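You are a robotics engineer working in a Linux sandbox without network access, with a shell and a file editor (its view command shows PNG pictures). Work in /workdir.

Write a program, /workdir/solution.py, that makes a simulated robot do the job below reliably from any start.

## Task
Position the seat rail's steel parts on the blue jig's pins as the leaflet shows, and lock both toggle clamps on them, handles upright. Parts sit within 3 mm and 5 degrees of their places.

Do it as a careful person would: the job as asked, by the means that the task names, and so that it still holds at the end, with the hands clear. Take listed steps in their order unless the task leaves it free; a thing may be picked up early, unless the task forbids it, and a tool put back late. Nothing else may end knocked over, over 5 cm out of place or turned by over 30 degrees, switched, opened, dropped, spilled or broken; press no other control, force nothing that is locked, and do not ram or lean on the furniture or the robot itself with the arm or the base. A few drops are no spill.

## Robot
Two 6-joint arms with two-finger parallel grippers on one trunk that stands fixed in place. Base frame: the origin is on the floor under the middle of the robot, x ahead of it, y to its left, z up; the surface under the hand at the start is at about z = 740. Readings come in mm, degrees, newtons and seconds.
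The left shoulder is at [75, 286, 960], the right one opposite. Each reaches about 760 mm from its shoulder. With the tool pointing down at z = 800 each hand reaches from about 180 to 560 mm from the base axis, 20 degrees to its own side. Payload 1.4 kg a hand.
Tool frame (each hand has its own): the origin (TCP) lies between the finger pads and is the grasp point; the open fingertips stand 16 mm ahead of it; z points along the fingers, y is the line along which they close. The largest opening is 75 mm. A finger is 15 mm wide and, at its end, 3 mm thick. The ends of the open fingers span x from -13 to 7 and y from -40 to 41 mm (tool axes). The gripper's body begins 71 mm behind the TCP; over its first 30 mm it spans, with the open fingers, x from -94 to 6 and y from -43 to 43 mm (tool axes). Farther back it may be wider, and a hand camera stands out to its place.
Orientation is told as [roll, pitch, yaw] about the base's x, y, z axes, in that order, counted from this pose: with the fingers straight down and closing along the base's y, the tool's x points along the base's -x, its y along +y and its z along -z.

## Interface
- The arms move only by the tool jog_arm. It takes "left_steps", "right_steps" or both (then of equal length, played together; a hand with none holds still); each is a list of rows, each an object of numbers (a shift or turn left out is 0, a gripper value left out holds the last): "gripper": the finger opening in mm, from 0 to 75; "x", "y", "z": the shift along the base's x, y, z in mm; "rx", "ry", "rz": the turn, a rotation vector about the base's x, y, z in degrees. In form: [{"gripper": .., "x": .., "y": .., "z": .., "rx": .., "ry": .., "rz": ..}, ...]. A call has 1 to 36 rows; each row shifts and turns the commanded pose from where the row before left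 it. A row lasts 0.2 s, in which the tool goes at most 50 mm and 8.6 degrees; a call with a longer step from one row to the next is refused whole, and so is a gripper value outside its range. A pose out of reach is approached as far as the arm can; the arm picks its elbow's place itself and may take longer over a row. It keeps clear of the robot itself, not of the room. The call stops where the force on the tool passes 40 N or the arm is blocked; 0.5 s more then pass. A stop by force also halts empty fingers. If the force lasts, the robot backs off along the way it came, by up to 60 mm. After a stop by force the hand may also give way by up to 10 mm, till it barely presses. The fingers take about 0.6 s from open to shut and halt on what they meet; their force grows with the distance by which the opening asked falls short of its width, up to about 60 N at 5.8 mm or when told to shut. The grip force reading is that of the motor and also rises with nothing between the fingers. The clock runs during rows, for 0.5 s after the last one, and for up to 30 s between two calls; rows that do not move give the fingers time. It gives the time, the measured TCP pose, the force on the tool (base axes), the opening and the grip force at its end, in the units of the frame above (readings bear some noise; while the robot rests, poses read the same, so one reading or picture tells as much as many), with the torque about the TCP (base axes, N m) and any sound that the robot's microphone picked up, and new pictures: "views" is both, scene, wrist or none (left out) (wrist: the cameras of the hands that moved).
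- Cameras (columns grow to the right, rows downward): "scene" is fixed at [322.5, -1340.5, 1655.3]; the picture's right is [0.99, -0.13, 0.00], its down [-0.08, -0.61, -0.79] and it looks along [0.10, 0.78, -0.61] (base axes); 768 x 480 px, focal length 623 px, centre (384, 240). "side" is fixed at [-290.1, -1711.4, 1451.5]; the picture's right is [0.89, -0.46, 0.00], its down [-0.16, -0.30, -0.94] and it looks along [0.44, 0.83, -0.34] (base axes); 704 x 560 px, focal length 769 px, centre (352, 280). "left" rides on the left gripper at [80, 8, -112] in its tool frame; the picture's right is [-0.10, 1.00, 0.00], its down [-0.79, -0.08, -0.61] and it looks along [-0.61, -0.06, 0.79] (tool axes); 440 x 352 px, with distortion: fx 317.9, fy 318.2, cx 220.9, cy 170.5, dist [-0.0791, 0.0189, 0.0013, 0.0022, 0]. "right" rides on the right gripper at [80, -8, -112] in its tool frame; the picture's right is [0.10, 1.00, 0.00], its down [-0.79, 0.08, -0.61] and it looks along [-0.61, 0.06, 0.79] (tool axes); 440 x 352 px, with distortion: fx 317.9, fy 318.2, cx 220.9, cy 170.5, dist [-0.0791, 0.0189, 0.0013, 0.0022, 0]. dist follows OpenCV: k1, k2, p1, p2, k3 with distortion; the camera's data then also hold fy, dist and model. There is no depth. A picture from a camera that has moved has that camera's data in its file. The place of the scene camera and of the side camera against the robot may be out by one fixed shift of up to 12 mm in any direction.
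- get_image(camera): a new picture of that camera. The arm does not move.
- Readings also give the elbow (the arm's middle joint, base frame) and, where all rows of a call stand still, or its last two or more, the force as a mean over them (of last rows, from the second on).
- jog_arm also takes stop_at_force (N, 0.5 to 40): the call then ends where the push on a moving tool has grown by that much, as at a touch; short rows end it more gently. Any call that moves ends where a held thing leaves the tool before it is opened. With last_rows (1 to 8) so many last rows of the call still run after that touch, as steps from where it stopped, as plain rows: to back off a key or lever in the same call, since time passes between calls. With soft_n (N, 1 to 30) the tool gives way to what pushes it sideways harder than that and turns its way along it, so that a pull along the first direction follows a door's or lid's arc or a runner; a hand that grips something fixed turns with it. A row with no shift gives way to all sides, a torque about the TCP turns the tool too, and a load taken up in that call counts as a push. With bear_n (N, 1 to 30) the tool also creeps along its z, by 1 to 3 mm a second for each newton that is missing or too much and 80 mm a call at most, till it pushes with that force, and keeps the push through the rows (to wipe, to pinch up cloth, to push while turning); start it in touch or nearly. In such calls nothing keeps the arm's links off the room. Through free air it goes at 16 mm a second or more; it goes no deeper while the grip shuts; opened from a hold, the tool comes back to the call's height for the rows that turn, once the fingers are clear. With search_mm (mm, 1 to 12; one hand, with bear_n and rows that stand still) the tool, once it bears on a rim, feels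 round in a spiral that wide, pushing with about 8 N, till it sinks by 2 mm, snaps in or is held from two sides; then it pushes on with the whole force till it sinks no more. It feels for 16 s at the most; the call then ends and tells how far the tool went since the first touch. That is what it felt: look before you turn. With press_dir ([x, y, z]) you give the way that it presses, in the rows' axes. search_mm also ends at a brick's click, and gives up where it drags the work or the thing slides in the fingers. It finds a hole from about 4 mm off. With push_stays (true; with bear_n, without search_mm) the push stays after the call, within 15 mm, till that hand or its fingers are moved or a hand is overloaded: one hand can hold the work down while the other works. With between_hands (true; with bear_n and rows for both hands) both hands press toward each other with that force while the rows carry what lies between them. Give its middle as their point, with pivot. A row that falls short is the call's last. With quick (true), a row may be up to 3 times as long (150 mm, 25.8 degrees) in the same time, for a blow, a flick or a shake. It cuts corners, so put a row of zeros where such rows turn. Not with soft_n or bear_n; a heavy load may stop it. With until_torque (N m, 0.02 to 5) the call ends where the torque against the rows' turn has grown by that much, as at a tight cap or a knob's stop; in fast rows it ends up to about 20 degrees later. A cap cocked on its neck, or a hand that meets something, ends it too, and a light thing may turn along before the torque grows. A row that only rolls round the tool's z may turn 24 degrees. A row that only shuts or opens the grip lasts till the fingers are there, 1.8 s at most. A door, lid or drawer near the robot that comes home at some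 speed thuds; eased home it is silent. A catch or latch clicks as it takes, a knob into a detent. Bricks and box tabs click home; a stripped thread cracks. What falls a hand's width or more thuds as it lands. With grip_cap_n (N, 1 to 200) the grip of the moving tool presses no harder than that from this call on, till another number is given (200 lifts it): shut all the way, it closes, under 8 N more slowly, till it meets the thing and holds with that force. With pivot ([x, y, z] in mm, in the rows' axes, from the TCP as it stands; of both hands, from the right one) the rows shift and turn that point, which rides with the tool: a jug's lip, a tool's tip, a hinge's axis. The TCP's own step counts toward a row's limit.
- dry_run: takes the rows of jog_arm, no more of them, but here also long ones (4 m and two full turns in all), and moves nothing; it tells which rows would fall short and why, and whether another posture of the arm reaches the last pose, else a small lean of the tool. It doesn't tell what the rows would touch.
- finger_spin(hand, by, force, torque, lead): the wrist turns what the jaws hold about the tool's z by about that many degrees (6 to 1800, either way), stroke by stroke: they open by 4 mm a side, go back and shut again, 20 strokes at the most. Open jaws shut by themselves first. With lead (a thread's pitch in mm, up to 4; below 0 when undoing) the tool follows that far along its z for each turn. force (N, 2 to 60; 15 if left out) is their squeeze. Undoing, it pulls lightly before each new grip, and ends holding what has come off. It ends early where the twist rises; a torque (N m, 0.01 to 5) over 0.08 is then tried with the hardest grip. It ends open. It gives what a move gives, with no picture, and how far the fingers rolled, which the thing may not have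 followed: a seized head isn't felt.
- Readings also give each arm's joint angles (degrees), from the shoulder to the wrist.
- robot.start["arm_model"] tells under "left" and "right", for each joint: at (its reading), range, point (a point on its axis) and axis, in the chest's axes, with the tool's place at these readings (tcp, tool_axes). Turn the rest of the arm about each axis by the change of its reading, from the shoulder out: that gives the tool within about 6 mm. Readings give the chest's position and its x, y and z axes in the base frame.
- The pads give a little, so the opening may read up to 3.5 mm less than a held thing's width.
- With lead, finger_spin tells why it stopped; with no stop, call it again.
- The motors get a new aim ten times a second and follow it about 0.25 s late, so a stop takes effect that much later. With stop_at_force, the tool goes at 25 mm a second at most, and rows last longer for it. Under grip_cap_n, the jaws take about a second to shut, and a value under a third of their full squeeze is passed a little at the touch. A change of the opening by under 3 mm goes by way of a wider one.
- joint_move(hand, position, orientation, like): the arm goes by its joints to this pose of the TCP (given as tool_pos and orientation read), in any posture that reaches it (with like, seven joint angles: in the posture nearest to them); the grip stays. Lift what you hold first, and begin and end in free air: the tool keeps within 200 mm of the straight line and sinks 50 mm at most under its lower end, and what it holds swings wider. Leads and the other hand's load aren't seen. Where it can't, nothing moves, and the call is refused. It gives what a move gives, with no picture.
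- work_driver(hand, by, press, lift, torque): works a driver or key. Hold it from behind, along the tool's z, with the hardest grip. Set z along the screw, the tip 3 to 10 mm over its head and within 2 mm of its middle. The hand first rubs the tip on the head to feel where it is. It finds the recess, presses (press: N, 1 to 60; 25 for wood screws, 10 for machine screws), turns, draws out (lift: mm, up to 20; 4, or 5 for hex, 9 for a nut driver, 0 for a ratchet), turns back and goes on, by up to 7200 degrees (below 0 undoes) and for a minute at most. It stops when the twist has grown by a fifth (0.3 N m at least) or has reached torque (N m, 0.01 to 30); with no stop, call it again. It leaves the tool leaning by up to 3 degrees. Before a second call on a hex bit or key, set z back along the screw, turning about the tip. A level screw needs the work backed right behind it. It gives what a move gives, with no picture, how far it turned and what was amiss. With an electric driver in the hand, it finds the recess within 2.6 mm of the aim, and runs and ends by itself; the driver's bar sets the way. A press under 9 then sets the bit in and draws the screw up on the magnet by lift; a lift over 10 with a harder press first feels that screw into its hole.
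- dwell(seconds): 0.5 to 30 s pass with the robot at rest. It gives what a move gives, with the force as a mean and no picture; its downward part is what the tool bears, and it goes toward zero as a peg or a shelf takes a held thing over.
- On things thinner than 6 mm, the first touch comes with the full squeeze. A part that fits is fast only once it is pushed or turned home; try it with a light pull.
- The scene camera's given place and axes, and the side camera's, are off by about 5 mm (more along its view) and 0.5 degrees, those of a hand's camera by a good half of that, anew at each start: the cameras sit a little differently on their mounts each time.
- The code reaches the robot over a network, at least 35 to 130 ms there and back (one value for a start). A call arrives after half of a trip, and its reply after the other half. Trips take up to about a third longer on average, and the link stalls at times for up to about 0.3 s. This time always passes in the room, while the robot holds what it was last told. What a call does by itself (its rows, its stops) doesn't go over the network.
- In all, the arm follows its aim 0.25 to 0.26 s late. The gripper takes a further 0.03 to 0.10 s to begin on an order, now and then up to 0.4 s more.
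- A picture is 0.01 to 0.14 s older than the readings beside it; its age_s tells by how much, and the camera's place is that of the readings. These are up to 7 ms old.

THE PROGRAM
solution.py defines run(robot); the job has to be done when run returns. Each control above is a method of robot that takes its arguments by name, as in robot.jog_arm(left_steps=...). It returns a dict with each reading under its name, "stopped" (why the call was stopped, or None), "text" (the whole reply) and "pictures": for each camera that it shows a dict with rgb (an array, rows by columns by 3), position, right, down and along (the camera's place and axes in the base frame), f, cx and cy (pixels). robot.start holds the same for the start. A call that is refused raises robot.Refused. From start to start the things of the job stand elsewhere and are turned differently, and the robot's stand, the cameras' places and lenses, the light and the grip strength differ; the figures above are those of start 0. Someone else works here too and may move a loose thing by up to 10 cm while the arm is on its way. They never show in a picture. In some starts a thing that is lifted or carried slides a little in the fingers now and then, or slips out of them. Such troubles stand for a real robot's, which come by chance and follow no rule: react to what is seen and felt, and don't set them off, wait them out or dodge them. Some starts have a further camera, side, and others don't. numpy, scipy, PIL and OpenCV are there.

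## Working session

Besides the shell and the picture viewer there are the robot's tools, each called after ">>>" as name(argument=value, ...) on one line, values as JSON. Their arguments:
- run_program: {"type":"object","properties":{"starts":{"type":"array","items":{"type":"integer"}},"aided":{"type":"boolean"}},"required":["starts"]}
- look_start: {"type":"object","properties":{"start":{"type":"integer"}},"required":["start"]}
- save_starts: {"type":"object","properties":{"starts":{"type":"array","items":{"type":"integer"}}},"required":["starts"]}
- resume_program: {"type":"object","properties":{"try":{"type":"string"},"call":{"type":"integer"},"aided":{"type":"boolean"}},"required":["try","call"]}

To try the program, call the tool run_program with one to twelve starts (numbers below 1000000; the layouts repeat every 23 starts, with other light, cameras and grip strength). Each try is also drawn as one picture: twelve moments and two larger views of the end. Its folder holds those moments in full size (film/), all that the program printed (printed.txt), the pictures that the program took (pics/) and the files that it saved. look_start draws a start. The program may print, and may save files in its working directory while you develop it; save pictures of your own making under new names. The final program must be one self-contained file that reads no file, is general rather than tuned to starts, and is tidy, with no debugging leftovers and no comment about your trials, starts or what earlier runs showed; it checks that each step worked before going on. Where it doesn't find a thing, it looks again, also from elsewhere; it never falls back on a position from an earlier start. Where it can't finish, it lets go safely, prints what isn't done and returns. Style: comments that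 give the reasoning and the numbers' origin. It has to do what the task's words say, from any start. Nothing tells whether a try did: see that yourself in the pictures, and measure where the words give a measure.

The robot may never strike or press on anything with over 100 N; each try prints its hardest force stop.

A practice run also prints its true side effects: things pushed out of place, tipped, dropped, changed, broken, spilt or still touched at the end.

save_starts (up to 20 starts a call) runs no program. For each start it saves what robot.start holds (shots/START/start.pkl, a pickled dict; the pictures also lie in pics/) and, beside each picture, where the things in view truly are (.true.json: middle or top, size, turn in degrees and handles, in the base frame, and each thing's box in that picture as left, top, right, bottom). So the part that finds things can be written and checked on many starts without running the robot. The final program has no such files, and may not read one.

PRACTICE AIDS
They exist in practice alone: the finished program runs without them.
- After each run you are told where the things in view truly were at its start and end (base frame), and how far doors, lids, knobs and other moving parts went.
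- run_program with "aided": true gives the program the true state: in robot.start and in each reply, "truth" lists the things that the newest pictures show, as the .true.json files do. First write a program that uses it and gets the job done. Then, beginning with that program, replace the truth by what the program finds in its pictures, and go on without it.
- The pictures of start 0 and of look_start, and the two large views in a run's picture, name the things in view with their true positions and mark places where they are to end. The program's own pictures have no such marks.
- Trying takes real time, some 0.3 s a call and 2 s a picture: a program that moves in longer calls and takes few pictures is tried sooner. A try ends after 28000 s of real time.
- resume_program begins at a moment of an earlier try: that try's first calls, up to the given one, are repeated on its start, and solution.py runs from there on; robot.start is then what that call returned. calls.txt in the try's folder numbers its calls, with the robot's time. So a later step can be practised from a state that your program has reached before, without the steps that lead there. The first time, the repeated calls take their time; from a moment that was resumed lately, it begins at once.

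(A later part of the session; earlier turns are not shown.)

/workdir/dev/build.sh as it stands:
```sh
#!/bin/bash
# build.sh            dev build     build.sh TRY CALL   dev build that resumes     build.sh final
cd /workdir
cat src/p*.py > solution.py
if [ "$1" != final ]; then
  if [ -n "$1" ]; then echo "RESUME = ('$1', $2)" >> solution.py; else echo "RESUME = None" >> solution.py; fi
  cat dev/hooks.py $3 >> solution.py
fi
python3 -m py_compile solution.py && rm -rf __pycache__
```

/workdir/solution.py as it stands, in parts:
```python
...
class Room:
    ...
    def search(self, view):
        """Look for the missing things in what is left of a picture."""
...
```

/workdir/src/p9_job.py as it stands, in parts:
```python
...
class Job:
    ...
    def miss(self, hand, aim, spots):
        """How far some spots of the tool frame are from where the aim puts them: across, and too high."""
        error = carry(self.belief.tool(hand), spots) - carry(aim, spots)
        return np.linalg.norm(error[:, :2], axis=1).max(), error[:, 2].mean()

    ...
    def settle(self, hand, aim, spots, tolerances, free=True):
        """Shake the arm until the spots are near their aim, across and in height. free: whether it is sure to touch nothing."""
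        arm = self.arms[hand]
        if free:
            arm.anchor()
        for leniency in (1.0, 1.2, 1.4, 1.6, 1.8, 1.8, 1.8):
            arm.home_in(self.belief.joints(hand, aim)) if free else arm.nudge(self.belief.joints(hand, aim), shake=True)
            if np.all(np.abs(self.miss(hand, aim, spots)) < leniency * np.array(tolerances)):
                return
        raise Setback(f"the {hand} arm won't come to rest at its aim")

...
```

```bash
cd /workdir; python3 - <<'E'
p='src/p9_job.py'
s=open(p).read()
old="""            if np.all(np.abs(self.miss(hand, aim, spots)) < leniency * np.array(tolerances)):
                return
"""
new="""            miss = np.abs(self.miss(hand, aim, spots))
            if np.all(miss < leniency * np.array(tolerances)):
                return
            if not free and np.hypot(*miss) > 12:  # more than friction explains, so shaking on could knock the work
                break
"""
assert s.count(old)==1
open(p,'w').write(s.replace(old,new))
E
dev/build.sh final; wc solution.py; python3 - <<'E'
import ast,re,collections
s=open('/workdir/solution.py').read()
t=ast.parse(s)
defs=[]
for n in ast.walk(t):
    if isinstance(n,(ast.FunctionDef,ast.ClassDef)): defs.append(n.name)
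    if isinstance(n,ast.Name) and isinstance(n.ctx,ast.Store): defs.append(n.id)
    if isinstance(n,ast.Attribute) and isinstance(n.ctx,ast.Store): defs.append(n.attr)
    if isinstance(n,(ast.Import,ast.ImportFrom)): defs+= [(a.asname or a.name) for a in n.names]
    if isinstance(n,ast.arg): defs.append(n.arg)
loads=collections.Counter()
for n in ast.walk(t):
    if isinstance(n,ast.Name) and isinstance(n.ctx,ast.Load): loads[n.id]+=1
    if isinstance(n,ast.Attribute) and isinstance(n.ctx,ast.Load): loads[n.attr]+=1
print('unused',sorted({d for d in defs if not loads[d]}))
# unused locals per function
for f in ast.walk(t):
    if isinstance(f,ast.FunctionDef):
        st={n.id for n in ast.walk(f) if isinstance(n,ast.Name) and isinstance(n.ctx,ast.Store)}|{a.arg for a in f.args.args}
        ld={n.id for n in ast.walk(f) if isinstance(n,ast.Name) and isinstance(n.ctx,ast.Load)}
        u=st-ld-{'_','self'}
        if u: print(f.name,u)
print(max(map(len,s.split('\n'))))
print([l for l in s.split('\n') if re.search(r'open\(|truth|pickle|print\(|start \d|trial|\brun \d|debug',l)])
E
head -40 solution.py; cp -r src tmp/src_bak11; cp solution.py tmp/final_051.py
```

```text
  2205  16745 126496 solution.py
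unused ['_', '__init__', 'run']
151
['            trials = (q + RANDOM.normal(0, 18, (14, 6)) / self.LEVERS).clip(JOINT_MIN, JOINT_MAX)', '            q = max(trials, key=lambda trial: min(room(trial), 2 * room((q + trial) / 2)) + 0.2 * forward(self.hand, trial)[2, 3])', '        def trial(hand, choice, genes):', '        best = [min((trial(hand, choice, RANDOM.uniform(-1, 1, count)) for _ in range(40)), key=COST) for hand in HANDS for choice in choices]', '                best[k] = min(best[k], trial(hand, choice, genes + RANDOM.normal(0, stride, count) * (RANDOM.random(count) < 0.5)), key=COST)', '                print("Trying again:", setback)', '            print("Giving up:", trouble)', '    print("Not done: " + ", ".join(job.undone()) if job.undone() else "All parts are on their pins and both clamps are locked.")']
"""Load the seat rail's steel parts on the blue jig's pins and lock both toggle clamps.

The arms are soft and truly lie up to 6 degrees from where they are read, while a
hole has to meet its pin within 3 mm. So everything is done by sight:

* Wire models of the fingers, the jig and the parts are fitted to the edges in the
  pictures, and one Kalman filter turns these fits into the places of the things and
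  the errors of the arms and cameras.
* For each part a grip is chosen that is within reach and clear both where the part
  lies and on its pins. Where there is none, the part is first set down elsewhere.
* Every step is checked in a new picture before the next one begins.

Units are mm and degrees; a pose is a 4 x 4 matrix.
"""
import contextlib
import copy
import functools
import itertools
import math
import operator
from typing import NamedTuple

import cv2
import numpy as np
from scipy.sparse.csgraph import dijkstra
from scipy.spatial import ConvexHull
from scipy.spatial.distance import cdist
from scipy.spatial.transform import Rotation

TABLE_Z = 740.0  # from the robot's data sheet; the filter takes up the last millimetres
HANDS = ("right", "left")
SIDE = {"right": 1.0, "left": -1.0}  # the left arm is the mirror image of the right one
RANDOM = np.random.default_rng(0)
UP = np.array([0.0, 0.0, 1.0])


# ---------------------------------------------------------------------------- poses

def rx(angle):
    c, s = math.cos(math.radians(angle)), math.sin(math.radians(angle))
```

>>> run_program(starts=[125,126,127,128,129,130,131,132,133,134,135,136], aided=false)

```text
start 125: the program ran to its end; ended at 1243 s after 432 calls; force stops 0; side effects: none; picture: runs/051_start125/film.png
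truly, at the start (base frame, mm): deep rail channel middle [358.0, 92.0, 753.0], turned 74.0 degrees; shallow closing panel middle [286.0, -630.0, 748.0], turned 85.0 degrees; dark bulkhead middle [274.0, -382.0, 751.0], turned -86.0 degrees; weld nut middle [203.0, -7.0, 745.0], turned -28.0 degrees; seat bracket middle [616.0, -14.0, 759.0], turned 42.0 degrees; dark bulkhead middle [284.0, -241.0, 751.0], turned 48.0 degrees; weld nut middle [201.0, -197.0, 745.0], turned -141.0 degrees; seat bracket middle [392.0, -548.0, 759.0], turned 116.0 degrees; belt bracket middle [268.0, -165.0, 757.0], turned -166.0 degrees; red toggle clamp middle [432.0, -27.0, 851.0], turned to 88.0 degrees (shut 0.0, open 88.0); red toggle clamp arm middle [432.0, -91.0, 891.0], turned to 88.0 degrees (shut -3.0, open 91.0); yellow toggle clamp arm middle [432.0, -409.0, 891.0], turned to 88.0 degrees (shut -3.0, open 91.0); yellow toggle clamp middle [432.0, -473.0, 851.0], turned to 88.0 degrees (shut 0.0, open 88.0); leaflet middle [691.0, -368.0, 873.0], turned -96.0 degrees
truly, at the end (base frame, mm): deep rail channel middle [432.0, -250.0, 787.0], turned 90.0 degrees; shallow closing panel middle [432.0, -250.0, 808.0], turned 90.0 degrees; dark bulkhead middle [432.0, -298.0, 787.0], turned -88.0 degrees; weld nut middle [432.0, -295.0, 782.0], turned -88.0 degrees; seat bracket middle [432.0, -156.0, 824.0], turned 90.0 degrees; dark bulkhead middle [432.0, -203.0, 787.0], turned 89.0 degrees; weld nut middle [432.0, -205.0, 782.0], turned -31.0 degrees; seat bracket middle [432.0, -344.0, 824.0], turned -90.0 degrees; belt bracket middle [432.0, -250.0, 822.0], turned 90.0 degrees; yellow toggle clamp middle [432.0, -414.0, 906.0], turned to -0.0 degrees (shut 0.0,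 open 88.0); yellow toggle clamp arm middle [432.0, -372.0, 843.0], turned to -0.6 degrees (shut -3.0, open 91.0); red toggle clamp arm middle [432.0, -128.0, 843.0], turned to -0.6 degrees (shut -3.0, open 91.0); red toggle clamp middle [432.0, -86.0, 906.0], turned to -0.0 degrees (shut 0.0, open 88.0)
truly, parts that move: red toggle clamp turns from 0 (shut) to 88 (open) degrees: 88 at the start, -0 to 88 on the way, -0 at the end; red toggle clamp arm turns from -3 (shut) to 91 (open) degrees: 88 at the start, -0.6 to 88 on the way, -0.6 at the end; yellow toggle clamp arm turns from -3 (shut) to 91 (open) degrees: 88 at the start, -0.6 to 88 on the way, -0.6 at the end; yellow toggle clamp turns from 0 (shut) to 88 (open) degrees: 88 at the start, -0 to 88 on the way, -0 at the end
All parts are on their pins and both clamps are locked.

start 126: the program ran to its end; ended at 1333 s after 465 calls; force stops 0; side effects: none; picture: runs/051_start126/film.png
truly, at the start (base frame, mm): deep rail channel middle [380.0, 65.0, 753.0], turned 95.0 degrees; shallow closing panel middle [424.0, -540.0, 748.0], turned 99.0 degrees; dark bulkhead middle [496.0, 71.0, 751.0], turned -108.0 degrees; weld nut middle [571.0, 46.0, 745.0], turned 77.0 degrees; seat bracket middle [541.0, 162.0, 759.0], turned -140.0 degrees; dark bulkhead middle [336.0, -165.0, 751.0], turned 26.0 degrees; weld nut middle [417.0, -178.0, 745.0], turned 81.0 degrees; seat bracket middle [545.0, -552.0, 759.0], turned -57.0 degrees; belt bracket middle [412.0, -251.0, 757.0], turned 41.0 degrees; red toggle clamp arm middle [532.0, -41.0, 891.0], turned to 88.0 degrees (shut -3.0, open 91.0); yellow toggle clamp arm middle [532.0, -359.0, 891.0], turned to 88.0 degrees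 (shut -3.0, open 91.0); red toggle clamp middle [532.0, 23.0, 851.0], turned to 88.0 degrees (shut 0.0, open 88.0); yellow toggle clamp middle [532.0, -423.0, 851.0], turned to 88.0 degrees (shut 0.0, open 88.0)
truly, at the end (base frame, mm): deep rail channel middle [532.0, -200.0, 787.0], turned -90.0 degrees; shallow closing panel middle [532.0, -200.0, 808.0], turned 90.0 degrees; dark bulkhead middle [532.0, -152.0, 787.0], turned 89.0 degrees; seat bracket middle [532.0, -106.0, 824.0], turned 90.0 degrees; dark bulkhead middle [532.0, -247.0, 787.0], turned -88.0 degrees; weld nut middle [532.0, -245.0, 782.0], turned 94.0 degrees; seat bracket middle [532.0, -294.0, 824.0], turned -90.0 degrees; belt bracket middle [532.0, -200.0, 822.0], turned 90.0 degrees; yellow toggle clamp middle [532.0, -364.0, 906.0], turned to -0.0 degrees (shut 0.0, open 88.0); yellow toggle clamp arm middle [532.0, -322.0, 843.0], turned to -0.6 degrees (shut -3.0, open 91.0)
truly, parts that move: red toggle clamp arm turns from -3 (shut) to 91 (open) degrees: 88 at the start, -0.6 to 88 on the way, -0.6 at the end; yellow toggle clamp arm turns from -3 (shut) to 91 (open) degrees: 88 at the start, -0.6 to 88 on the way, -0.6 at the end; red toggle clamp turns from 0 (shut) to 88 (open) degrees: 88 at the start, -0 to 88 on the way, -0 at the end; yellow toggle clamp turns from 0 (shut) to 88 (open) degrees: 88 at the start, -0 to 88 on the way, -0 at the end
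Trying again: the seat bracket isn't where it was
Trying again: stopped in row 2 (right hand): the held thing left the tool; the commanded pose is now the measured one
All parts are on their pins and both clamps are locked.

start 127: the program ran to its end; ended at 1422 s after 515 calls; force stops 0; side effects: none; picture: runs/051_start127/film.png
truly, at the start (base frame, mm): deep rail channel middle [382.0, 136.0, 753.0], turned -88.0 degrees; shallow closing panel middle [334.0, -278.0, 748.0], turned -91.0 degrees; dark bulkhead middle [493.0, 156.0, 751.0], turned 123.0 degrees; weld nut middle [299.0, 1.0, 745.0], turned 116.0 degrees; seat bracket middle [518.0, 229.0, 759.0], turned 1.0 degrees; dark bulkhead middle [614.0, 175.0, 751.0], turned 31.0 degrees; weld nut middle [284.0, 125.0, 745.0], turned -115.0 degrees; seat bracket middle [491.0, -346.0, 759.0], turned -179.0 degrees; belt bracket middle [640.0, -368.0, 757.0], turned -3.0 degrees; red toggle clamp arm middle [532.0, 59.0, 891.0], turned to 88.0 degrees (shut -3.0, open 91.0); red toggle clamp middle [532.0, 123.0, 851.0], turned to 88.0 degrees (shut 0.0, open 88.0); yellow toggle clamp arm middle [532.0, -259.0, 891.0], turned to 88.0 degrees (shut -3.0, open 91.0); yellow toggle clamp middle [532.0, -323.0, 851.0], turned to 88.0 degrees (shut 0.0, open 88.0)
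truly, at the end (base frame, mm): deep rail channel middle [532.0, -100.0, 787.0], turned -90.0 degrees; shallow closing panel middle [532.0, -100.0, 808.0], turned -90.0 degrees; dark bulkhead middle [532.0, -147.0, 787.0], turned -88.0 degrees; weld nut middle [532.0, -145.0, 782.0], turned 30.0 degrees; seat bracket middle [532.0, -6.0, 824.0], turned 90.0 degrees; dark bulkhead middle [532.0, -53.0, 787.0], turned 88.0 degrees; weld nut middle [532.0, -55.0, 782.0], turned 151.0 degrees; seat bracket middle [532.0, -194.0, 824.0], turned -90.0 degrees; belt bracket middle [532.0, -100.0, 822.0], turned 90.0 degrees; yellow toggle clamp middle [532.0, -264.0, 906.0], turned to -0.0 degrees (shut 0.0, open 88.0); yellow toggle clamp arm middle [532.0, -222.0, 843.0], turned to -0.6 degrees (shut -3.0, open 91.0)
truly, parts that move: red toggle clamp arm turns from -3 (shut) to 91 (open) degrees: 88 at the start, -0.6 to 88 on the way, -0.6 at the end; red toggle clamp turns from 0 (shut) to 88 (open) degrees: 88 at the start, -0 to 88 on the way, -0 at the end; yellow toggle clamp arm turns from -3 (shut) to 91 (open) degrees: 88 at the start, -0.6 to 88 on the way, -0.6 at the end; yellow toggle clamp turns from 0 (shut) to 88 (open) degrees: 88 at the start, -0 to 88 on the way, -0 at the end
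Trying again: the right arm won't come to rest at its aim
Trying again: the right arm won't come to rest at its aim
Trying again: the nut sits in the fingers otherwise than planned
Trying again: the nut sits in the fingers otherwise than planned
All parts are on their pins and both clamps are locked.

start 128: the program ran to its end; ended at 1158 s after 418 calls; force stops 0; side effects: none; picture: runs/051_start128/film.png
truly, at the start (base frame, mm): deep rail channel middle [347.0, 99.0, 753.0], turned 81.0 degrees; shallow closing panel middle [328.0, -381.0, 748.0], turned -95.0 degrees; dark bulkhead middle [342.0, -183.0, 751.0], turned -26.0 degrees; weld nut middle [525.0, -385.0, 745.0], turned -72.0 degrees; seat bracket middle [517.0, 216.0, 759.0], turned 145.0 degrees; dark bulkhead middle [359.0, -101.0, 751.0], turned -114.0 degrees; weld nut middle [238.0, -359.0, 745.0], turned -167.0 degrees; seat bracket middle [589.0, -480.0, 759.0], turned 15.0 degrees; belt bracket middle [259.0, -145.0, 757.0], turned 53.0 degrees; yellow toggle clamp arm middle [482.0, -309.0, 891.0], turned to 88.0 degrees (shut -3.0, open 91.0); red toggle clamp arm middle [482.0, 9.0, 891.0], turned to 88.0 degrees (shut -3.0, open 91.0); red toggle clamp middle [482.0, 73.0, 851.0], turned to 88.0 degrees (shut 0.0, open 88.0); yellow toggle clamp middle [482.0, -373.0, 851.0], turned to 88.0 degrees (shut 0.0, open 88.0); leaflet middle [702.0, -171.0, 873.0], turned -87.0 degrees
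truly, at the end (base frame, mm): deep rail channel middle [482.0, -150.0, 787.0], turned 90.0 degrees; shallow closing panel middle [482.0, -150.0, 808.0], turned -90.0 degrees; dark bulkhead middle [482.0, -197.0, 787.0], turned -90.0 degrees; weld nut middle [482.0, -105.0, 782.0], turned -92.0 degrees; seat bracket middle [482.0, -244.0, 824.0], turned -90.0 degrees; dark bulkhead middle [482.0, -103.0, 787.0], turned 89.0 degrees; weld nut middle [482.0, -195.0, 782.0], turned -30.0 degrees; seat bracket middle [482.0, -56.0, 824.0], turned 90.0 degrees; belt bracket middle [482.0, -150.0, 822.0], turned -90.0 degrees; yellow toggle clamp middle [482.0, -314.0, 906.0], turned to -0.0 degrees (shut 0.0, open 88.0); yellow toggle clamp arm middle [482.0, -272.0, 843.0], turned to -0.6 degrees (shut -3.0, open 91.0)
truly, parts that move: yellow toggle clamp arm turns from -3 (shut) to 91 (open) degrees: 88 at the start, -0.6 to 88 on the way, -0.6 at the end; red toggle clamp arm turns from -3 (shut) to 91 (open) degrees: 88 at the start, -0.6 to 88 on the way, -0.6 at the end; red toggle clamp turns from 0 (shut) to 88 (open) degrees: 88 at the start, -0 to 88 on the way, -0 at the end; yellow toggle clamp turns from 0 (shut) to 88 (open) degrees: 88 at the start, -0 to 88 on the way, -0 at the end
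Trying again: the nut isn't where it was
All parts are on their pins and both clamps are locked.

start 129: the program ran to its end; ended at 1098 s after 394 calls; force stops 0; side effects: none; picture: runs/051_start129/film.png
truly, at the start (base frame, mm): deep rail channel middle [312.0, 46.0, 753.0], turned 98.0 degrees; shallow closing panel middle [334.0, -542.0, 748.0], turned 78.0 degrees; dark bulkhead middle [297.0, -158.0, 751.0], turned 96.0 degrees; weld nut middle [331.0, -227.0, 745.0], turned -83.0 degrees; seat bracket middle [576.0, 29.0, 759.0], turned -39.0 degrees; dark bulkhead middle [364.0, -152.0, 751.0], turned 6.0 degrees; weld nut middle [490.0, 10.0, 745.0], turned 124.0 degrees; seat bracket middle [519.0, -636.0, 759.0], turned -93.0 degrees; belt bracket middle [346.0, -292.0, 757.0], turned -121.0 degrees; red toggle clamp arm middle [482.0, -91.0, 891.0], turned to 88.0 degrees (shut -3.0, open 91.0); yellow toggle clamp arm middle [482.0, -409.0, 891.0], turned to 88.0 degrees (shut -3.0, open 91.0); red toggle clamp middle [482.0, -27.0, 851.0], turned to 88.0 degrees (shut 0.0, open 88.0); yellow toggle clamp middle [482.0, -473.0, 851.0], turned to 88.0 degrees (shut 0.0, open 88.0)
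truly, at the end (base frame, mm): deep rail channel middle [482.0, -250.0, 787.0], turned 90.0 degrees; shallow closing panel middle [482.0, -250.0, 808.0], turned 90.0 degrees; dark bulkhead middle [482.0, -202.0, 787.0], turned 91.0 degrees; weld nut middle [482.0, -205.0, 782.0], turned 150.0 degrees; seat bracket middle [482.0, -156.0, 824.0], turned 90.0 degrees; dark bulkhead middle [482.0, -297.0, 787.0], turned -90.0 degrees; weld nut middle [482.0, -295.0, 782.0], turned 90.0 degrees; seat bracket middle [482.0, -344.0, 824.0], turned -90.0 degrees; belt bracket middle [482.0, -250.0, 822.0], turned -90.0 degrees; yellow toggle clamp middle [482.0, -414.0, 906.0], turned to -0.0 degrees (shut 0.0, open 88.0); yellow toggle clamp arm middle [482.0, -372.0, 843.0], turned to -0.6 degrees (shut -3.0, open 91.0); red toggle clamp arm middle [482.0, -128.0, 843.0], turned to -0.6 degrees (shut -3.0, open 91.0); red toggle clamp middle [482.0, -86.0, 906.0], turned to -0.0 degrees (shut 0.0, open 88.0)
truly, parts that move: red toggle clamp arm turns from -3 (shut) to 91 (open) degrees: 88 at the start, -0.6 to 88 on the way, -0.6 at the end; yellow toggle clamp arm turns from -3 (shut) to 91 (open) degrees: 88 at the start, -0.6 to 88 on the way, -0.6 at the end; red toggle clamp turns from 0 (shut) to 88 (open) degrees: 88 at the start, -0 to 88 on the way, -0 at the end; yellow toggle clamp turns from 0 (shut) to 88 (open) degrees: 88 at the start, -0 to 88 on the way, -0 at the end
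All parts are on their pins and both clamps are locked.

start 130: the program ran to its end; ended at 1062 s after 387 calls; force stops 0; side effects: none; picture: runs/051_start130/film.png
truly, at the start (base frame, mm): deep rail channel middle [316.0, 59.0, 753.0], turned -92.0 degrees; shallow closing panel middle [324.0, -494.0, 748.0], turned -82.0 degrees; dark bulkhead middle [340.0, -134.0, 751.0], turned -58.0 degrees; weld nut middle [438.0, 41.0, 745.0], turned 97.0 degrees; seat bracket middle [501.0, 199.0, 759.0], turned 133.0 degrees; dark bulkhead middle [417.0, 116.0, 751.0], turned -124.0 degrees; weld nut middle [233.0, 25.0, 745.0], turned -144.0 degrees; seat bracket middle [452.0, -535.0, 759.0], turned -77.0 degrees; belt bracket middle [343.0, -300.0, 757.0], turned 74.0 degrees; red toggle clamp arm middle [482.0, -41.0, 891.0], turned to 88.0 degrees (shut -3.0, open 91.0); red toggle clamp middle [482.0, 23.0, 851.0], turned to 88.0 degrees (shut 0.0, open 88.0); yellow toggle clamp arm middle [482.0, -359.0, 891.0], turned to 88.0 degrees (shut -3.0, open 91.0); yellow toggle clamp middle [482.0, -423.0, 851.0], turned to 88.0 degrees (shut 0.0, open 88.0)
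truly, at the end (base frame, mm): deep rail channel middle [482.0, -200.0, 787.0], turned -90.0 degrees; shallow closing panel middle [482.0, -200.0, 808.0], turned -90.0 degrees; dark bulkhead middle [482.0, -248.0, 787.0], turned -91.0 degrees; weld nut middle [482.0, -245.0, 782.0], turned 89.0 degrees; seat bracket middle [482.0, -106.0, 824.0], turned 90.0 degrees; dark bulkhead middle [482.0, -153.0, 787.0], turned 89.0 degrees; weld nut middle [482.0, -155.0, 782.0], turned 150.0 degrees; seat bracket middle [482.0, -294.0, 824.0], turned -90.0 degrees; belt bracket middle [482.0, -200.0, 822.0], turned 91.0 degrees; yellow toggle clamp middle [482.0, -364.0, 906.0], turned to -0.0 degrees (shut 0.0, open 88.0); yellow toggle clamp arm middle [482.0, -322.0, 843.0], turned to -0.6 degrees (shut -3.0, open 91.0); red toggle clamp arm middle [482.0, -78.0, 843.0], turned to -0.6 degrees (shut -3.0, open 91.0); red toggle clamp middle [482.0, -36.0, 906.0], turned to -0.0 degrees (shut 0.0, open 88.0)
truly, parts that move: red toggle clamp arm turns from -3 (shut) to 91 (open) degrees: 88 at the start, -0.6 to 88 on the way, -0.6 at the end; red toggle clamp turns from 0 (shut) to 88 (open) degrees: 88 at the start, -0 to 88 on the way, -0 at the end; yellow toggle clamp arm turns from -3 (shut) to 91 (open) degrees: 88 at the start, -0.6 to 88 on the way, -0.6 at the end; yellow toggle clamp turns from 0 (shut) to 88 (open) degrees: 88 at the start, -0 to 88 on the way, -0 at the end
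All parts are on their pins and both clamps are locked.

start 131: the program ran to its end; ended at 1257 s after 450 calls; force stops 0; side effects: none; picture: runs/051_start131/film.png
truly, at the start (base frame, mm): deep rail channel middle [375.0, 223.0, 753.0], turned 109.0 degrees; shallow closing panel middle [379.0, -346.0, 748.0], turned 108.0 degrees; dark bulkhead middle [296.0, 15.0, 751.0], turned -75.0 degrees; weld nut middle [312.0, -76.0, 745.0], turned -110.0 degrees; seat bracket middle [731.0, 113.0, 759.0], turned -113.0 degrees; dark bulkhead middle [411.0, -45.0, 751.0], turned 178.0 degrees; weld nut middle [429.0, 42.0, 745.0], turned -172.0 degrees; seat bracket middle [538.0, -398.0, 759.0], turned -31.0 degrees; belt bracket middle [360.0, -140.0, 757.0], turned -180.0 degrees; red toggle clamp arm middle [532.0, 60.0, 891.0], turned to 88.0 degrees (shut -3.0, open 91.0); red toggle clamp middle [532.0, 124.0, 851.0], turned to 88.0 degrees (shut 0.0, open 88.0); yellow toggle clamp arm middle [532.0, -259.0, 891.0], turned to 88.0 degrees (shut -3.0, open 91.0); yellow toggle clamp middle [532.0, -323.0, 851.0], turned to 88.0 degrees (shut 0.0, open 88.0)
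truly, at the end (base frame, mm): deep rail channel middle [532.0, -100.0, 787.0], turned -90.0 degrees; shallow closing panel middle [532.0, -100.0, 808.0], turned 90.0 degrees; dark bulkhead middle [532.0, -147.0, 787.0], turned -90.0 degrees; weld nut middle [532.0, -145.0, 782.0], turned 149.0 degrees; seat bracket middle [532.0, -6.0, 824.0], turned 90.0 degrees; dark bulkhead middle [532.0, -52.0, 787.0], turned 88.0 degrees; weld nut middle [532.0, -55.0, 782.0], turned 151.0 degrees; seat bracket middle [532.0, -193.0, 824.0], turned -90.0 degrees; belt bracket middle [532.0, -100.0, 822.0], turned 90.0 degrees; yellow toggle clamp middle [532.0, -264.0, 906.0], turned to -0.0 degrees (shut 0.0, open 88.0); yellow toggle clamp arm middle [532.0, -222.0, 843.0], turned to -0.6 degrees (shut -3.0, open 91.0)
truly, parts that move: red toggle clamp arm turns from -3 (shut) to 91 (open) degrees: 88 at the start, -0.6 to 88 on the way, -0.6 at the end; red toggle clamp turns from 0 (shut) to 88 (open) degrees: 88 at the start, -0 to 88 on the way, -0 at the end; yellow toggle clamp arm turns from -3 (shut) to 91 (open) degrees: 88 at the start, -0.6 to 88 on the way, -0.6 at the end; yellow toggle clamp turns from 0 (shut) to 88 (open) degrees: 88 at the start, -0 to 88 on the way, -0 at the end
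Trying again: no way to move the channel is within reach
All parts are on their pins and both clamps are locked.

start 132: the program ran to its end; ended at 1117 s after 400 calls; force stops 0; side effects: none; picture: runs/051_start132/film.png
truly, at the start (base frame, mm): deep rail channel middle [350.0, 172.0, 753.0], turned -79.0 degrees; shallow closing panel middle [282.0, -442.0, 748.0], turned -103.0 degrees; dark bulkhead middle [362.0, -7.0, 751.0], turned 18.0 degrees; weld nut middle [254.0, -275.0, 745.0], turned 107.0 degrees; seat bracket middle [541.0, 155.0, 759.0], turned -105.0 degrees; dark bulkhead middle [249.0, -198.0, 751.0], turned -19.0 degrees; weld nut middle [354.0, -163.0, 745.0], turned 125.0 degrees; seat bracket middle [401.0, -438.0, 759.0], turned 2.0 degrees; belt bracket middle [370.0, -87.0, 757.0], turned -96.0 degrees; red toggle clamp middle [482.0, 73.0, 851.0], turned to 88.0 degrees (shut 0.0, open 88.0); red toggle clamp arm middle [482.0, 10.0, 891.0], turned to 88.0 degrees (shut -3.0, open 91.0); yellow toggle clamp arm middle [482.0, -309.0, 891.0], turned to 88.0 degrees (shut -3.0, open 91.0); yellow toggle clamp middle [482.0, -373.0, 851.0], turned to 88.0 degrees (shut 0.0, open 88.0)
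truly, at the end (base frame, mm): deep rail channel middle [482.0, -150.0, 787.0], turned -90.0 degrees; shallow closing panel middle [482.0, -150.0, 808.0], turned -90.0 degrees; dark bulkhead middle [482.0, -102.0, 787.0], turned 90.0 degrees; weld nut middle [482.0, -105.0, 782.0], turned -32.0 degrees; seat bracket middle [482.0, -244.0, 824.0], turned -90.0 degrees; dark bulkhead middle [482.0, -197.0, 787.0], turned -90.0 degrees; weld nut middle [482.0, -195.0, 782.0], turned 88.0 degrees; seat bracket middle [482.0, -56.0, 824.0], turned 90.0 degrees; belt bracket middle [482.0, -150.0, 822.0], turned -90.0 degrees; yellow toggle clamp middle [482.0, -314.0, 906.0], turned to -0.0 degrees (shut 0.0, open 88.0); yellow toggle clamp arm middle [482.0, -272.0, 843.0], turned to -0.6 degrees (shut -3.0, open 91.0)
truly, parts that move: red toggle clamp turns from 0 (shut) to 88 (open) degrees: 88 at the start, -0 to 88 on the way, -0 at the end; red toggle clamp arm turns from -3 (shut) to 91 (open) degrees: 88 at the start, -0.6 to 88 on the way, -0.6 at the end; yellow toggle clamp arm turns from -3 (shut) to 91 (open) degrees: 88 at the start, -0.6 to 88 on the way, -0.6 at the end; yellow toggle clamp turns from 0 (shut) to 88 (open) degrees: 88 at the start, -0 to 88 on the way, -0 at the end
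All parts are on their pins and both clamps are locked.

start 133: the program ran to its end; ended at 1397 s after 498 calls; force stops 0; side effects: none; picture: runs/051_start133/film.png
truly, at the start (base frame, mm): deep rail channel middle [363.0, 51.0, 753.0], turned -89.0 degrees; shallow closing panel middle [437.0, -519.0, 748.0], turned 178.0 degrees; dark bulkhead middle [416.0, -215.0, 751.0], turned 11.0 degrees; weld nut middle [339.0, 213.0, 745.0], turned -29.0 degrees; seat bracket middle [494.0, 163.0, 759.0], turned -114.0 degrees; dark bulkhead middle [605.0, 186.0, 751.0], turned 20.0 degrees; weld nut middle [438.0, 27.0, 745.0], turned -23.0 degrees; seat bracket middle [582.0, -399.0, 759.0], turned 80.0 degrees; belt bracket middle [328.0, -144.0, 757.0], turned 90.0 degrees; yellow toggle clamp arm middle [532.0, -259.0, 891.0], turned to 88.0 degrees (shut -3.0, open 91.0); yellow toggle clamp middle [532.0, -323.0, 851.0], turned to 88.0 degrees (shut 0.0, open 88.0); red toggle clamp arm middle [532.0, 60.0, 891.0], turned to 88.0 degrees (shut -3.0, open 91.0); red toggle clamp middle [532.0, 124.0, 851.0], turned to 88.0 degrees (shut 0.0, open 88.0)
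truly, at the end (base frame, mm): deep rail channel middle [532.0, -100.0, 787.0], turned 90.0 degrees; shallow closing panel middle [532.0, -100.0, 808.0], turned -90.0 degrees; dark bulkhead middle [532.0, -53.0, 787.0], turned 89.0 degrees; weld nut middle [532.0, -145.0, 782.0], turned -150.0 degrees; seat bracket middle [532.0, -194.0, 824.0], turned -90.0 degrees; dark bulkhead middle [532.0, -147.0, 787.0], turned -90.0 degrees; weld nut middle [532.0, -55.0, 782.0], turned -34.0 degrees; seat bracket middle [532.0, -6.0, 824.0], turned 90.0 degrees; belt bracket middle [532.0, -100.0, 822.0], turned 90.0 degrees; yellow toggle clamp middle [532.0, -264.0, 906.0], turned to -0.0 degrees (shut 0.0, open 88.0); yellow toggle clamp arm middle [532.0, -222.0, 843.0], turned to -0.6 degrees (shut -3.0, open 91.0)
truly, parts that move: yellow toggle clamp arm turns from -3 (shut) to 91 (open) degrees: 88 at the start, -0.6 to 88 on the way, -0.6 at the end; yellow toggle clamp turns from 0 (shut) to 88 (open) degrees: 88 at the start, -0 to 88 on the way, -0 at the end; red toggle clamp arm turns from -3 (shut) to 91 (open) degrees: 88 at the start, -0.6 to 88 on the way, -0.6 at the end; red toggle clamp turns from 0 (shut) to 88 (open) degrees: 88 at the start, -0 to 88 on the way, -0 at the end
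Trying again: the nut doesn't go down
Trying again: the nut doesn't go down
Trying again: the left arm won't come to rest at its aim
All parts are on their pins and both clamps are locked.

start 134: the program ran to its end; ended at 1257 s after 435 calls; force stops 0; side effects: none; picture: runs/051_start134/film.png
truly, at the start (base frame, mm): deep rail channel middle [351.0, 122.0, 753.0], turned -3.0 degrees; shallow closing panel middle [395.0, -522.0, 748.0], turned 68.0 degrees; dark bulkhead middle [602.0, 111.0, 751.0], turned 71.0 degrees; weld nut middle [376.0, -71.0, 745.0], turned 105.0 degrees; seat bracket middle [464.0, 240.0, 759.0], turned -133.0 degrees; dark bulkhead middle [279.0, -179.0, 751.0], turned 112.0 degrees; weld nut middle [268.0, -3.0, 745.0], turned -24.0 degrees; seat bracket middle [572.0, -515.0, 759.0], turned 161.0 degrees; belt bracket middle [315.0, -345.0, 757.0], turned 157.0 degrees; red toggle clamp arm middle [482.0, 9.0, 891.0], turned to 88.0 degrees (shut -3.0, open 91.0); red toggle clamp middle [482.0, 73.0, 851.0], turned to 88.0 degrees (shut 0.0, open 88.0); yellow toggle clamp arm middle [482.0, -309.0, 891.0], turned to 88.0 degrees (shut -3.0, open 91.0); yellow toggle clamp middle [482.0, -373.0, 851.0], turned to 88.0 degrees (shut 0.0, open 88.0)
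truly, at the end (base frame, mm): deep rail channel middle [482.0, -150.0, 787.0], turned 90.0 degrees; shallow closing panel middle [482.0, -150.0, 808.0], turned 90.0 degrees; dark bulkhead middle [482.0, -102.0, 787.0], turned 91.0 degrees; weld nut middle [482.0, -195.0, 782.0], turned 32.0 degrees; seat bracket middle [482.0, -244.0, 824.0], turned -90.0 degrees; dark bulkhead middle [482.0, -197.0, 787.0], turned -88.0 degrees; weld nut middle [482.0, -105.0, 782.0], turned -150.0 degrees; seat bracket middle [482.0, -56.0, 824.0], turned 90.0 degrees; belt bracket middle [482.0, -150.0, 822.0], turned 90.0 degrees; yellow toggle clamp middle [482.0, -314.0, 906.0], turned to -0.0 degrees (shut 0.0, open 88.0); yellow toggle clamp arm middle [482.0, -272.0, 843.0], turned to -0.6 degrees (shut -3.0, open 91.0)
truly, parts that move: red toggle clamp arm turns from -3 (shut) to 91 (open) degrees: 88 at the start, -0.6 to 88 on the way, -0.6 at the end; red toggle clamp turns from 0 (shut) to 88 (open) degrees: 88 at the start, -0 to 88 on the way, -0 at the end; yellow toggle clamp arm turns from -3 (shut) to 91 (open) degrees: 88 at the start, -0.6 to 88 on the way, -0.6 at the end; yellow toggle clamp turns from 0 (shut) to 88 (open) degrees: 88 at the start, -0 to 88 on the way, -0 at the end
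All parts are on their pins and both clamps are locked.

start 135: the program ran to its end; ended at 302 s after 101 calls; force stops 0; side effects: none; picture: runs/051_start135/film.png
truly, at the start (base frame, mm): deep rail channel middle [264.0, 256.0, 753.0], turned 27.0 degrees; shallow closing panel middle [745.0, -328.0, 748.0], turned 136.0 degrees; dark bulkhead middle [392.0, -89.0, 751.0], turned -21.0 degrees; weld nut middle [607.0, -242.0, 745.0], turned -110.0 degrees; seat bracket middle [437.0, 237.0, 759.0], turned 101.0 degrees; dark bulkhead middle [423.0, 19.0, 751.0], turned 100.0 degrees; weld nut middle [347.0, 51.0, 745.0], turned -23.0 degrees; seat bracket middle [789.0, -201.0, 759.0], turned 140.0 degrees; belt bracket middle [475.0, -53.0, 757.0], turned 42.0 degrees; red toggle clamp middle [430.0, 181.0, 851.0], turned to 88.0 degrees (shut 0.0, open 88.0); red toggle clamp arm middle [476.0, 135.0, 891.0], turned to 88.0 degrees (shut -3.0, open 91.0)
truly, at the end (base frame, mm): deep rail channel middle [264.0, 256.0, 753.0], turned 27.0 degrees; shallow closing panel middle [745.0, -328.0, 748.0], turned 136.0 degrees; dark bulkhead middle [392.0, -89.0, 751.0], turned -21.0 degrees; weld nut middle [607.0, -242.0, 745.0], turned -110.0 degrees; seat bracket middle [437.0, 237.0, 759.0], turned 101.0 degrees; dark bulkhead middle [423.0, 19.0, 751.0], turned 100.0 degrees; weld nut middle [347.0, 51.0, 745.0], turned -23.0 degrees; seat bracket middle [789.0, -201.0, 759.0], turned 140.0 degrees; belt bracket middle [475.0, -53.0, 757.0], turned 42.0 degrees; red toggle clamp middle [430.0, 181.0, 851.0], turned to 88.0 degrees (shut 0.0, open 88.0); red toggle clamp arm middle [476.0, 135.0, 891.0], turned to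 88.0 degrees (shut -3.0, open 91.0)
truly, parts that move: red toggle clamp turns from 0 (shut) to 88 (open) degrees: 88 at the start, 88 to 88 on the way, 88 at the end; red toggle clamp arm turns from -3 (shut) to 91 (open) degrees: 88 at the start, 88 to 88 on the way, 88 at the end; yellow toggle clamp arm turns from -3 (shut) to 91 (open) degrees: 88 at the start, 88 to 88 on the way, 88 at the end; yellow toggle clamp turns from 0 (shut) to 88 (open) degrees: 88 at the start, 88 to 88 on the way, 88 at the end
Trying again: no way to move the channel is within reach
Trying again: no way to move the channel is within reach
Trying again: no way to move the channel is within reach
Trying again: no way to move the channel is within reach
Trying again: no way to move the channel is within reach
Trying again: no way to move the channel is within reach
Trying again: no way to move the channel is within reach
Trying again: no way to move the channel is within reach
Trying again: no way to move the channel is within reach
Trying again: no way to move the channel is within reach
Trying again: no way to move the channel is within reach
Trying again: no way to move the channel is within reach
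Trying again: no way to move the channel is within reach
Trying again: no way to move the channel is within reach
Trying again: no way to move the channel is within reach
Trying again: no way to move the channel is within reach
Giving up: too many setbacks
Not done: channel not in place, bulkhead not in place, bulkhead not in place, nut not in place, nut not in place, panel not in place, seat bracket not in place, seat bracket not in place, belt bracket not in place, clamp not locked, clamp not locked

start 136: the program ran to its end; ended at 1135 s after 405 calls; force stops 0; side effects: none; picture: runs/051_start136/film.png
truly, at the start (base frame, mm): deep rail channel middle [364.0, 253.0, 753.0], turned -97.0 degrees; shallow closing panel middle [324.0, -370.0, 748.0], turned 93.0 degrees; dark bulkhead middle [355.0, -50.0, 751.0], turned 174.0 degrees; weld nut middle [395.0, -184.0, 745.0], turned -115.0 degrees; seat bracket middle [257.0, 174.0, 759.0], turned 7.0 degrees; dark bulkhead middle [294.0, -132.0, 751.0], turned -129.0 degrees; weld nut middle [551.0, 217.0, 745.0], turned -38.0 degrees; seat bracket middle [584.0, -366.0, 759.0], turned 89.0 degrees; belt bracket middle [584.0, -259.0, 757.0], turned 65.0 degrees; red toggle clamp arm middle [482.0, 109.0, 891.0], turned to 88.0 degrees (shut -3.0, open 91.0); red toggle clamp middle [482.0, 173.0, 851.0], turned to 88.0 degrees (shut 0.0, open 88.0); yellow toggle clamp middle [482.0, -273.0, 851.0], turned to 88.0 degrees (shut 0.0, open 88.0); yellow toggle clamp arm middle [482.0, -209.0, 891.0], turned to 88.0 degrees (shut -3.0, open 91.0)
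truly, at the end (base frame, mm): deep rail channel middle [482.0, -50.0, 787.0], turned 90.0 degrees; shallow closing panel middle [482.0, -50.0, 808.0], turned 90.0 degrees; dark bulkhead middle [482.0, -3.0, 787.0], turned 90.0 degrees; weld nut middle [482.0, -95.0, 782.0], turned -153.0 degrees; seat bracket middle [482.0, -144.0, 824.0], turned -90.0 degrees; dark bulkhead middle [482.0, -97.0, 787.0], turned -90.0 degrees; weld nut middle [482.0, -5.0, 782.0], turned 31.0 degrees; seat bracket middle [482.0, 44.0, 824.0], turned 90.0 degrees; belt bracket middle [482.0, -50.0, 822.0], turned 90.0 degrees; yellow toggle clamp middle [482.0, -214.0, 906.0], turned to -0.0 degrees (shut 0.0, open 88.0); yellow toggle clamp arm middle [482.0, -172.0, 843.0], turned to -0.6 degrees (shut -3.0, open 91.0); red toggle clamp middle [482.0, 114.0, 906.0], turned to -0.0 degrees (shut 0.0, open 88.0); red toggle clamp arm middle [482.0, 72.0, 843.0], turned to -0.6 degrees (shut -3.0, open 91.0)
truly, parts that move: red toggle clamp arm turns from -3 (shut) to 91 (open) degrees: 88 at the start, -0.6 to 88 on the way, -0.6 at the end; red toggle clamp turns from 0 (shut) to 88 (open) degrees: 88 at the start, -0 to 88 on the way, -0 at the end; yellow toggle clamp turns from 0 (shut) to 88 (open) degrees: 88 at the start, -0 to 88 on the way, -0 at the end; yellow toggle clamp arm turns from -3 (shut) to 91 (open) degrees: 88 at the start, -0.6 to 88 on the way, -0.6 at the end
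All parts are on their pins and both clamps are locked.
```

View /workdir/runs/051_start126/film.png

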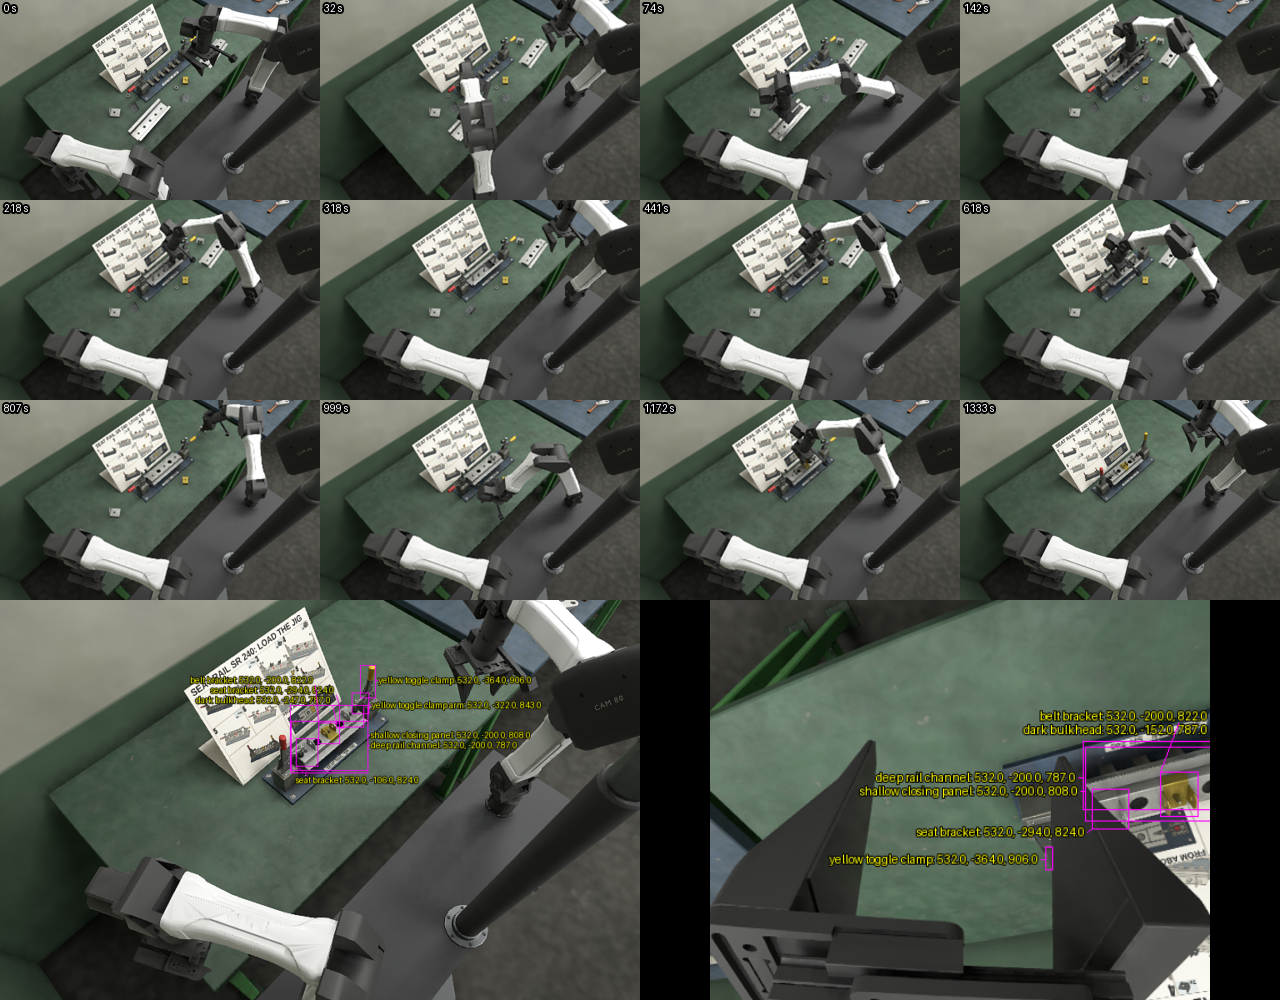

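```bash
cd /workdir; ls runs/051_start126 runs/051_start126/film; ls runs/051_start126/pics | grep png | wc -l; ls runs/051_start126/pics | grep png | tr '\n' ' '
```

```text
runs/051_start126:
calls.txt
film
film.png
pics
printed.txt
solution.py

runs/051_start126/film:
00_0s.png
01_32s.png
02_74s.png
03_142s.png
04_218s.png
05_318s.png
06_441s.png
07_618s.png
08_807s.png
09_999s.png
10_1172s.png
11_1333s.png
102
000_left.png 000_right.png 000_scene.png 000_side.png 004_scene.png 005_side.png 008_right.png 011_right.png 016_left.png 018_left.png 021_left.png 024_left.png 028_right.png 031_right.png 036_right.png 038_right.png 049_right.png 055_right.png 060_right.png 075_right.png 078_right.png 080_right.png 088_right.png 092_right.png 097_right.png 109_right.png 113_left.png 115_left.png 123_left.png 125_left.png 134_left.png 138_right.png 140_right.png 148_right.png 150_right.png 155_right.png 168_right.png 170_right.png 172_right.png 180_right.png 182_right.png 187_right.png 196_right.png 199_left.png 201_left.png 209_left.png 215_left.png 227_left.png 230_right.png 232_right.png 240_right.png 242_right.png 246_right.png 257_right.png 260_right.png 262_right.png 274_right.png 277_right.png 281_right.png 295_right.png 297_right.png 300_right.png 302_right.png 304_right.png 306_right.png 314_right.png 318_right.png 322_right.png 333_right.png 336_left.png 338_left.png 345_left.png 348_left.png 357_left.png 360_right.png 362_right.png 370_right.png 375_right.png 377_right.png 379_right.png 381_right.png 389_right.png 393_right.png 401_right.png 403_right.png 406_right.png 413_right.png 415_right.png 419_right.png 430_right.png 432_right.png 434_right.png 441_right.png 443_right.png 448_right.png 458_right.png 460_right.png 462_right.png 490_right.png 492_right.png 494_right.png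 521_right.png 
```

```bash
cd /workdir; python3 - <<'E'
import cv2,numpy as np
fs=['196_right','257_right','314_right','370_right','375_right','379_right']
ims=[]
for f in fs:
    im=cv2.imread(f'runs/051_start126/pics/{f}.png'); im=(255*(im/255.)**0.75).astype(np.uint8); cv2.putText(im,f,(5,18),0,0.6,(0,255,255),2); ims.append(im)
cv2.imwrite('tmp/chk126.png',np.vstack([np.hstack(ims[:3]),np.hstack(ims[3:])]))
E
sed -n 366,376p runs/051_start126/calls.txt
```

```text
366 1086.4 s get_image
367 1087.7 s joint_move
368 1092.4 s jog_arm
369 1097.0 s jog_arm
370 1101.7 s jog_arm
371 1106.3 s jog_arm
372 1111.0 s jog_arm
373 1112.6 s jog_arm
374 1116.2 s jog_arm
375 1119.8 s jog_arm
376 1119.9 s get_image
```

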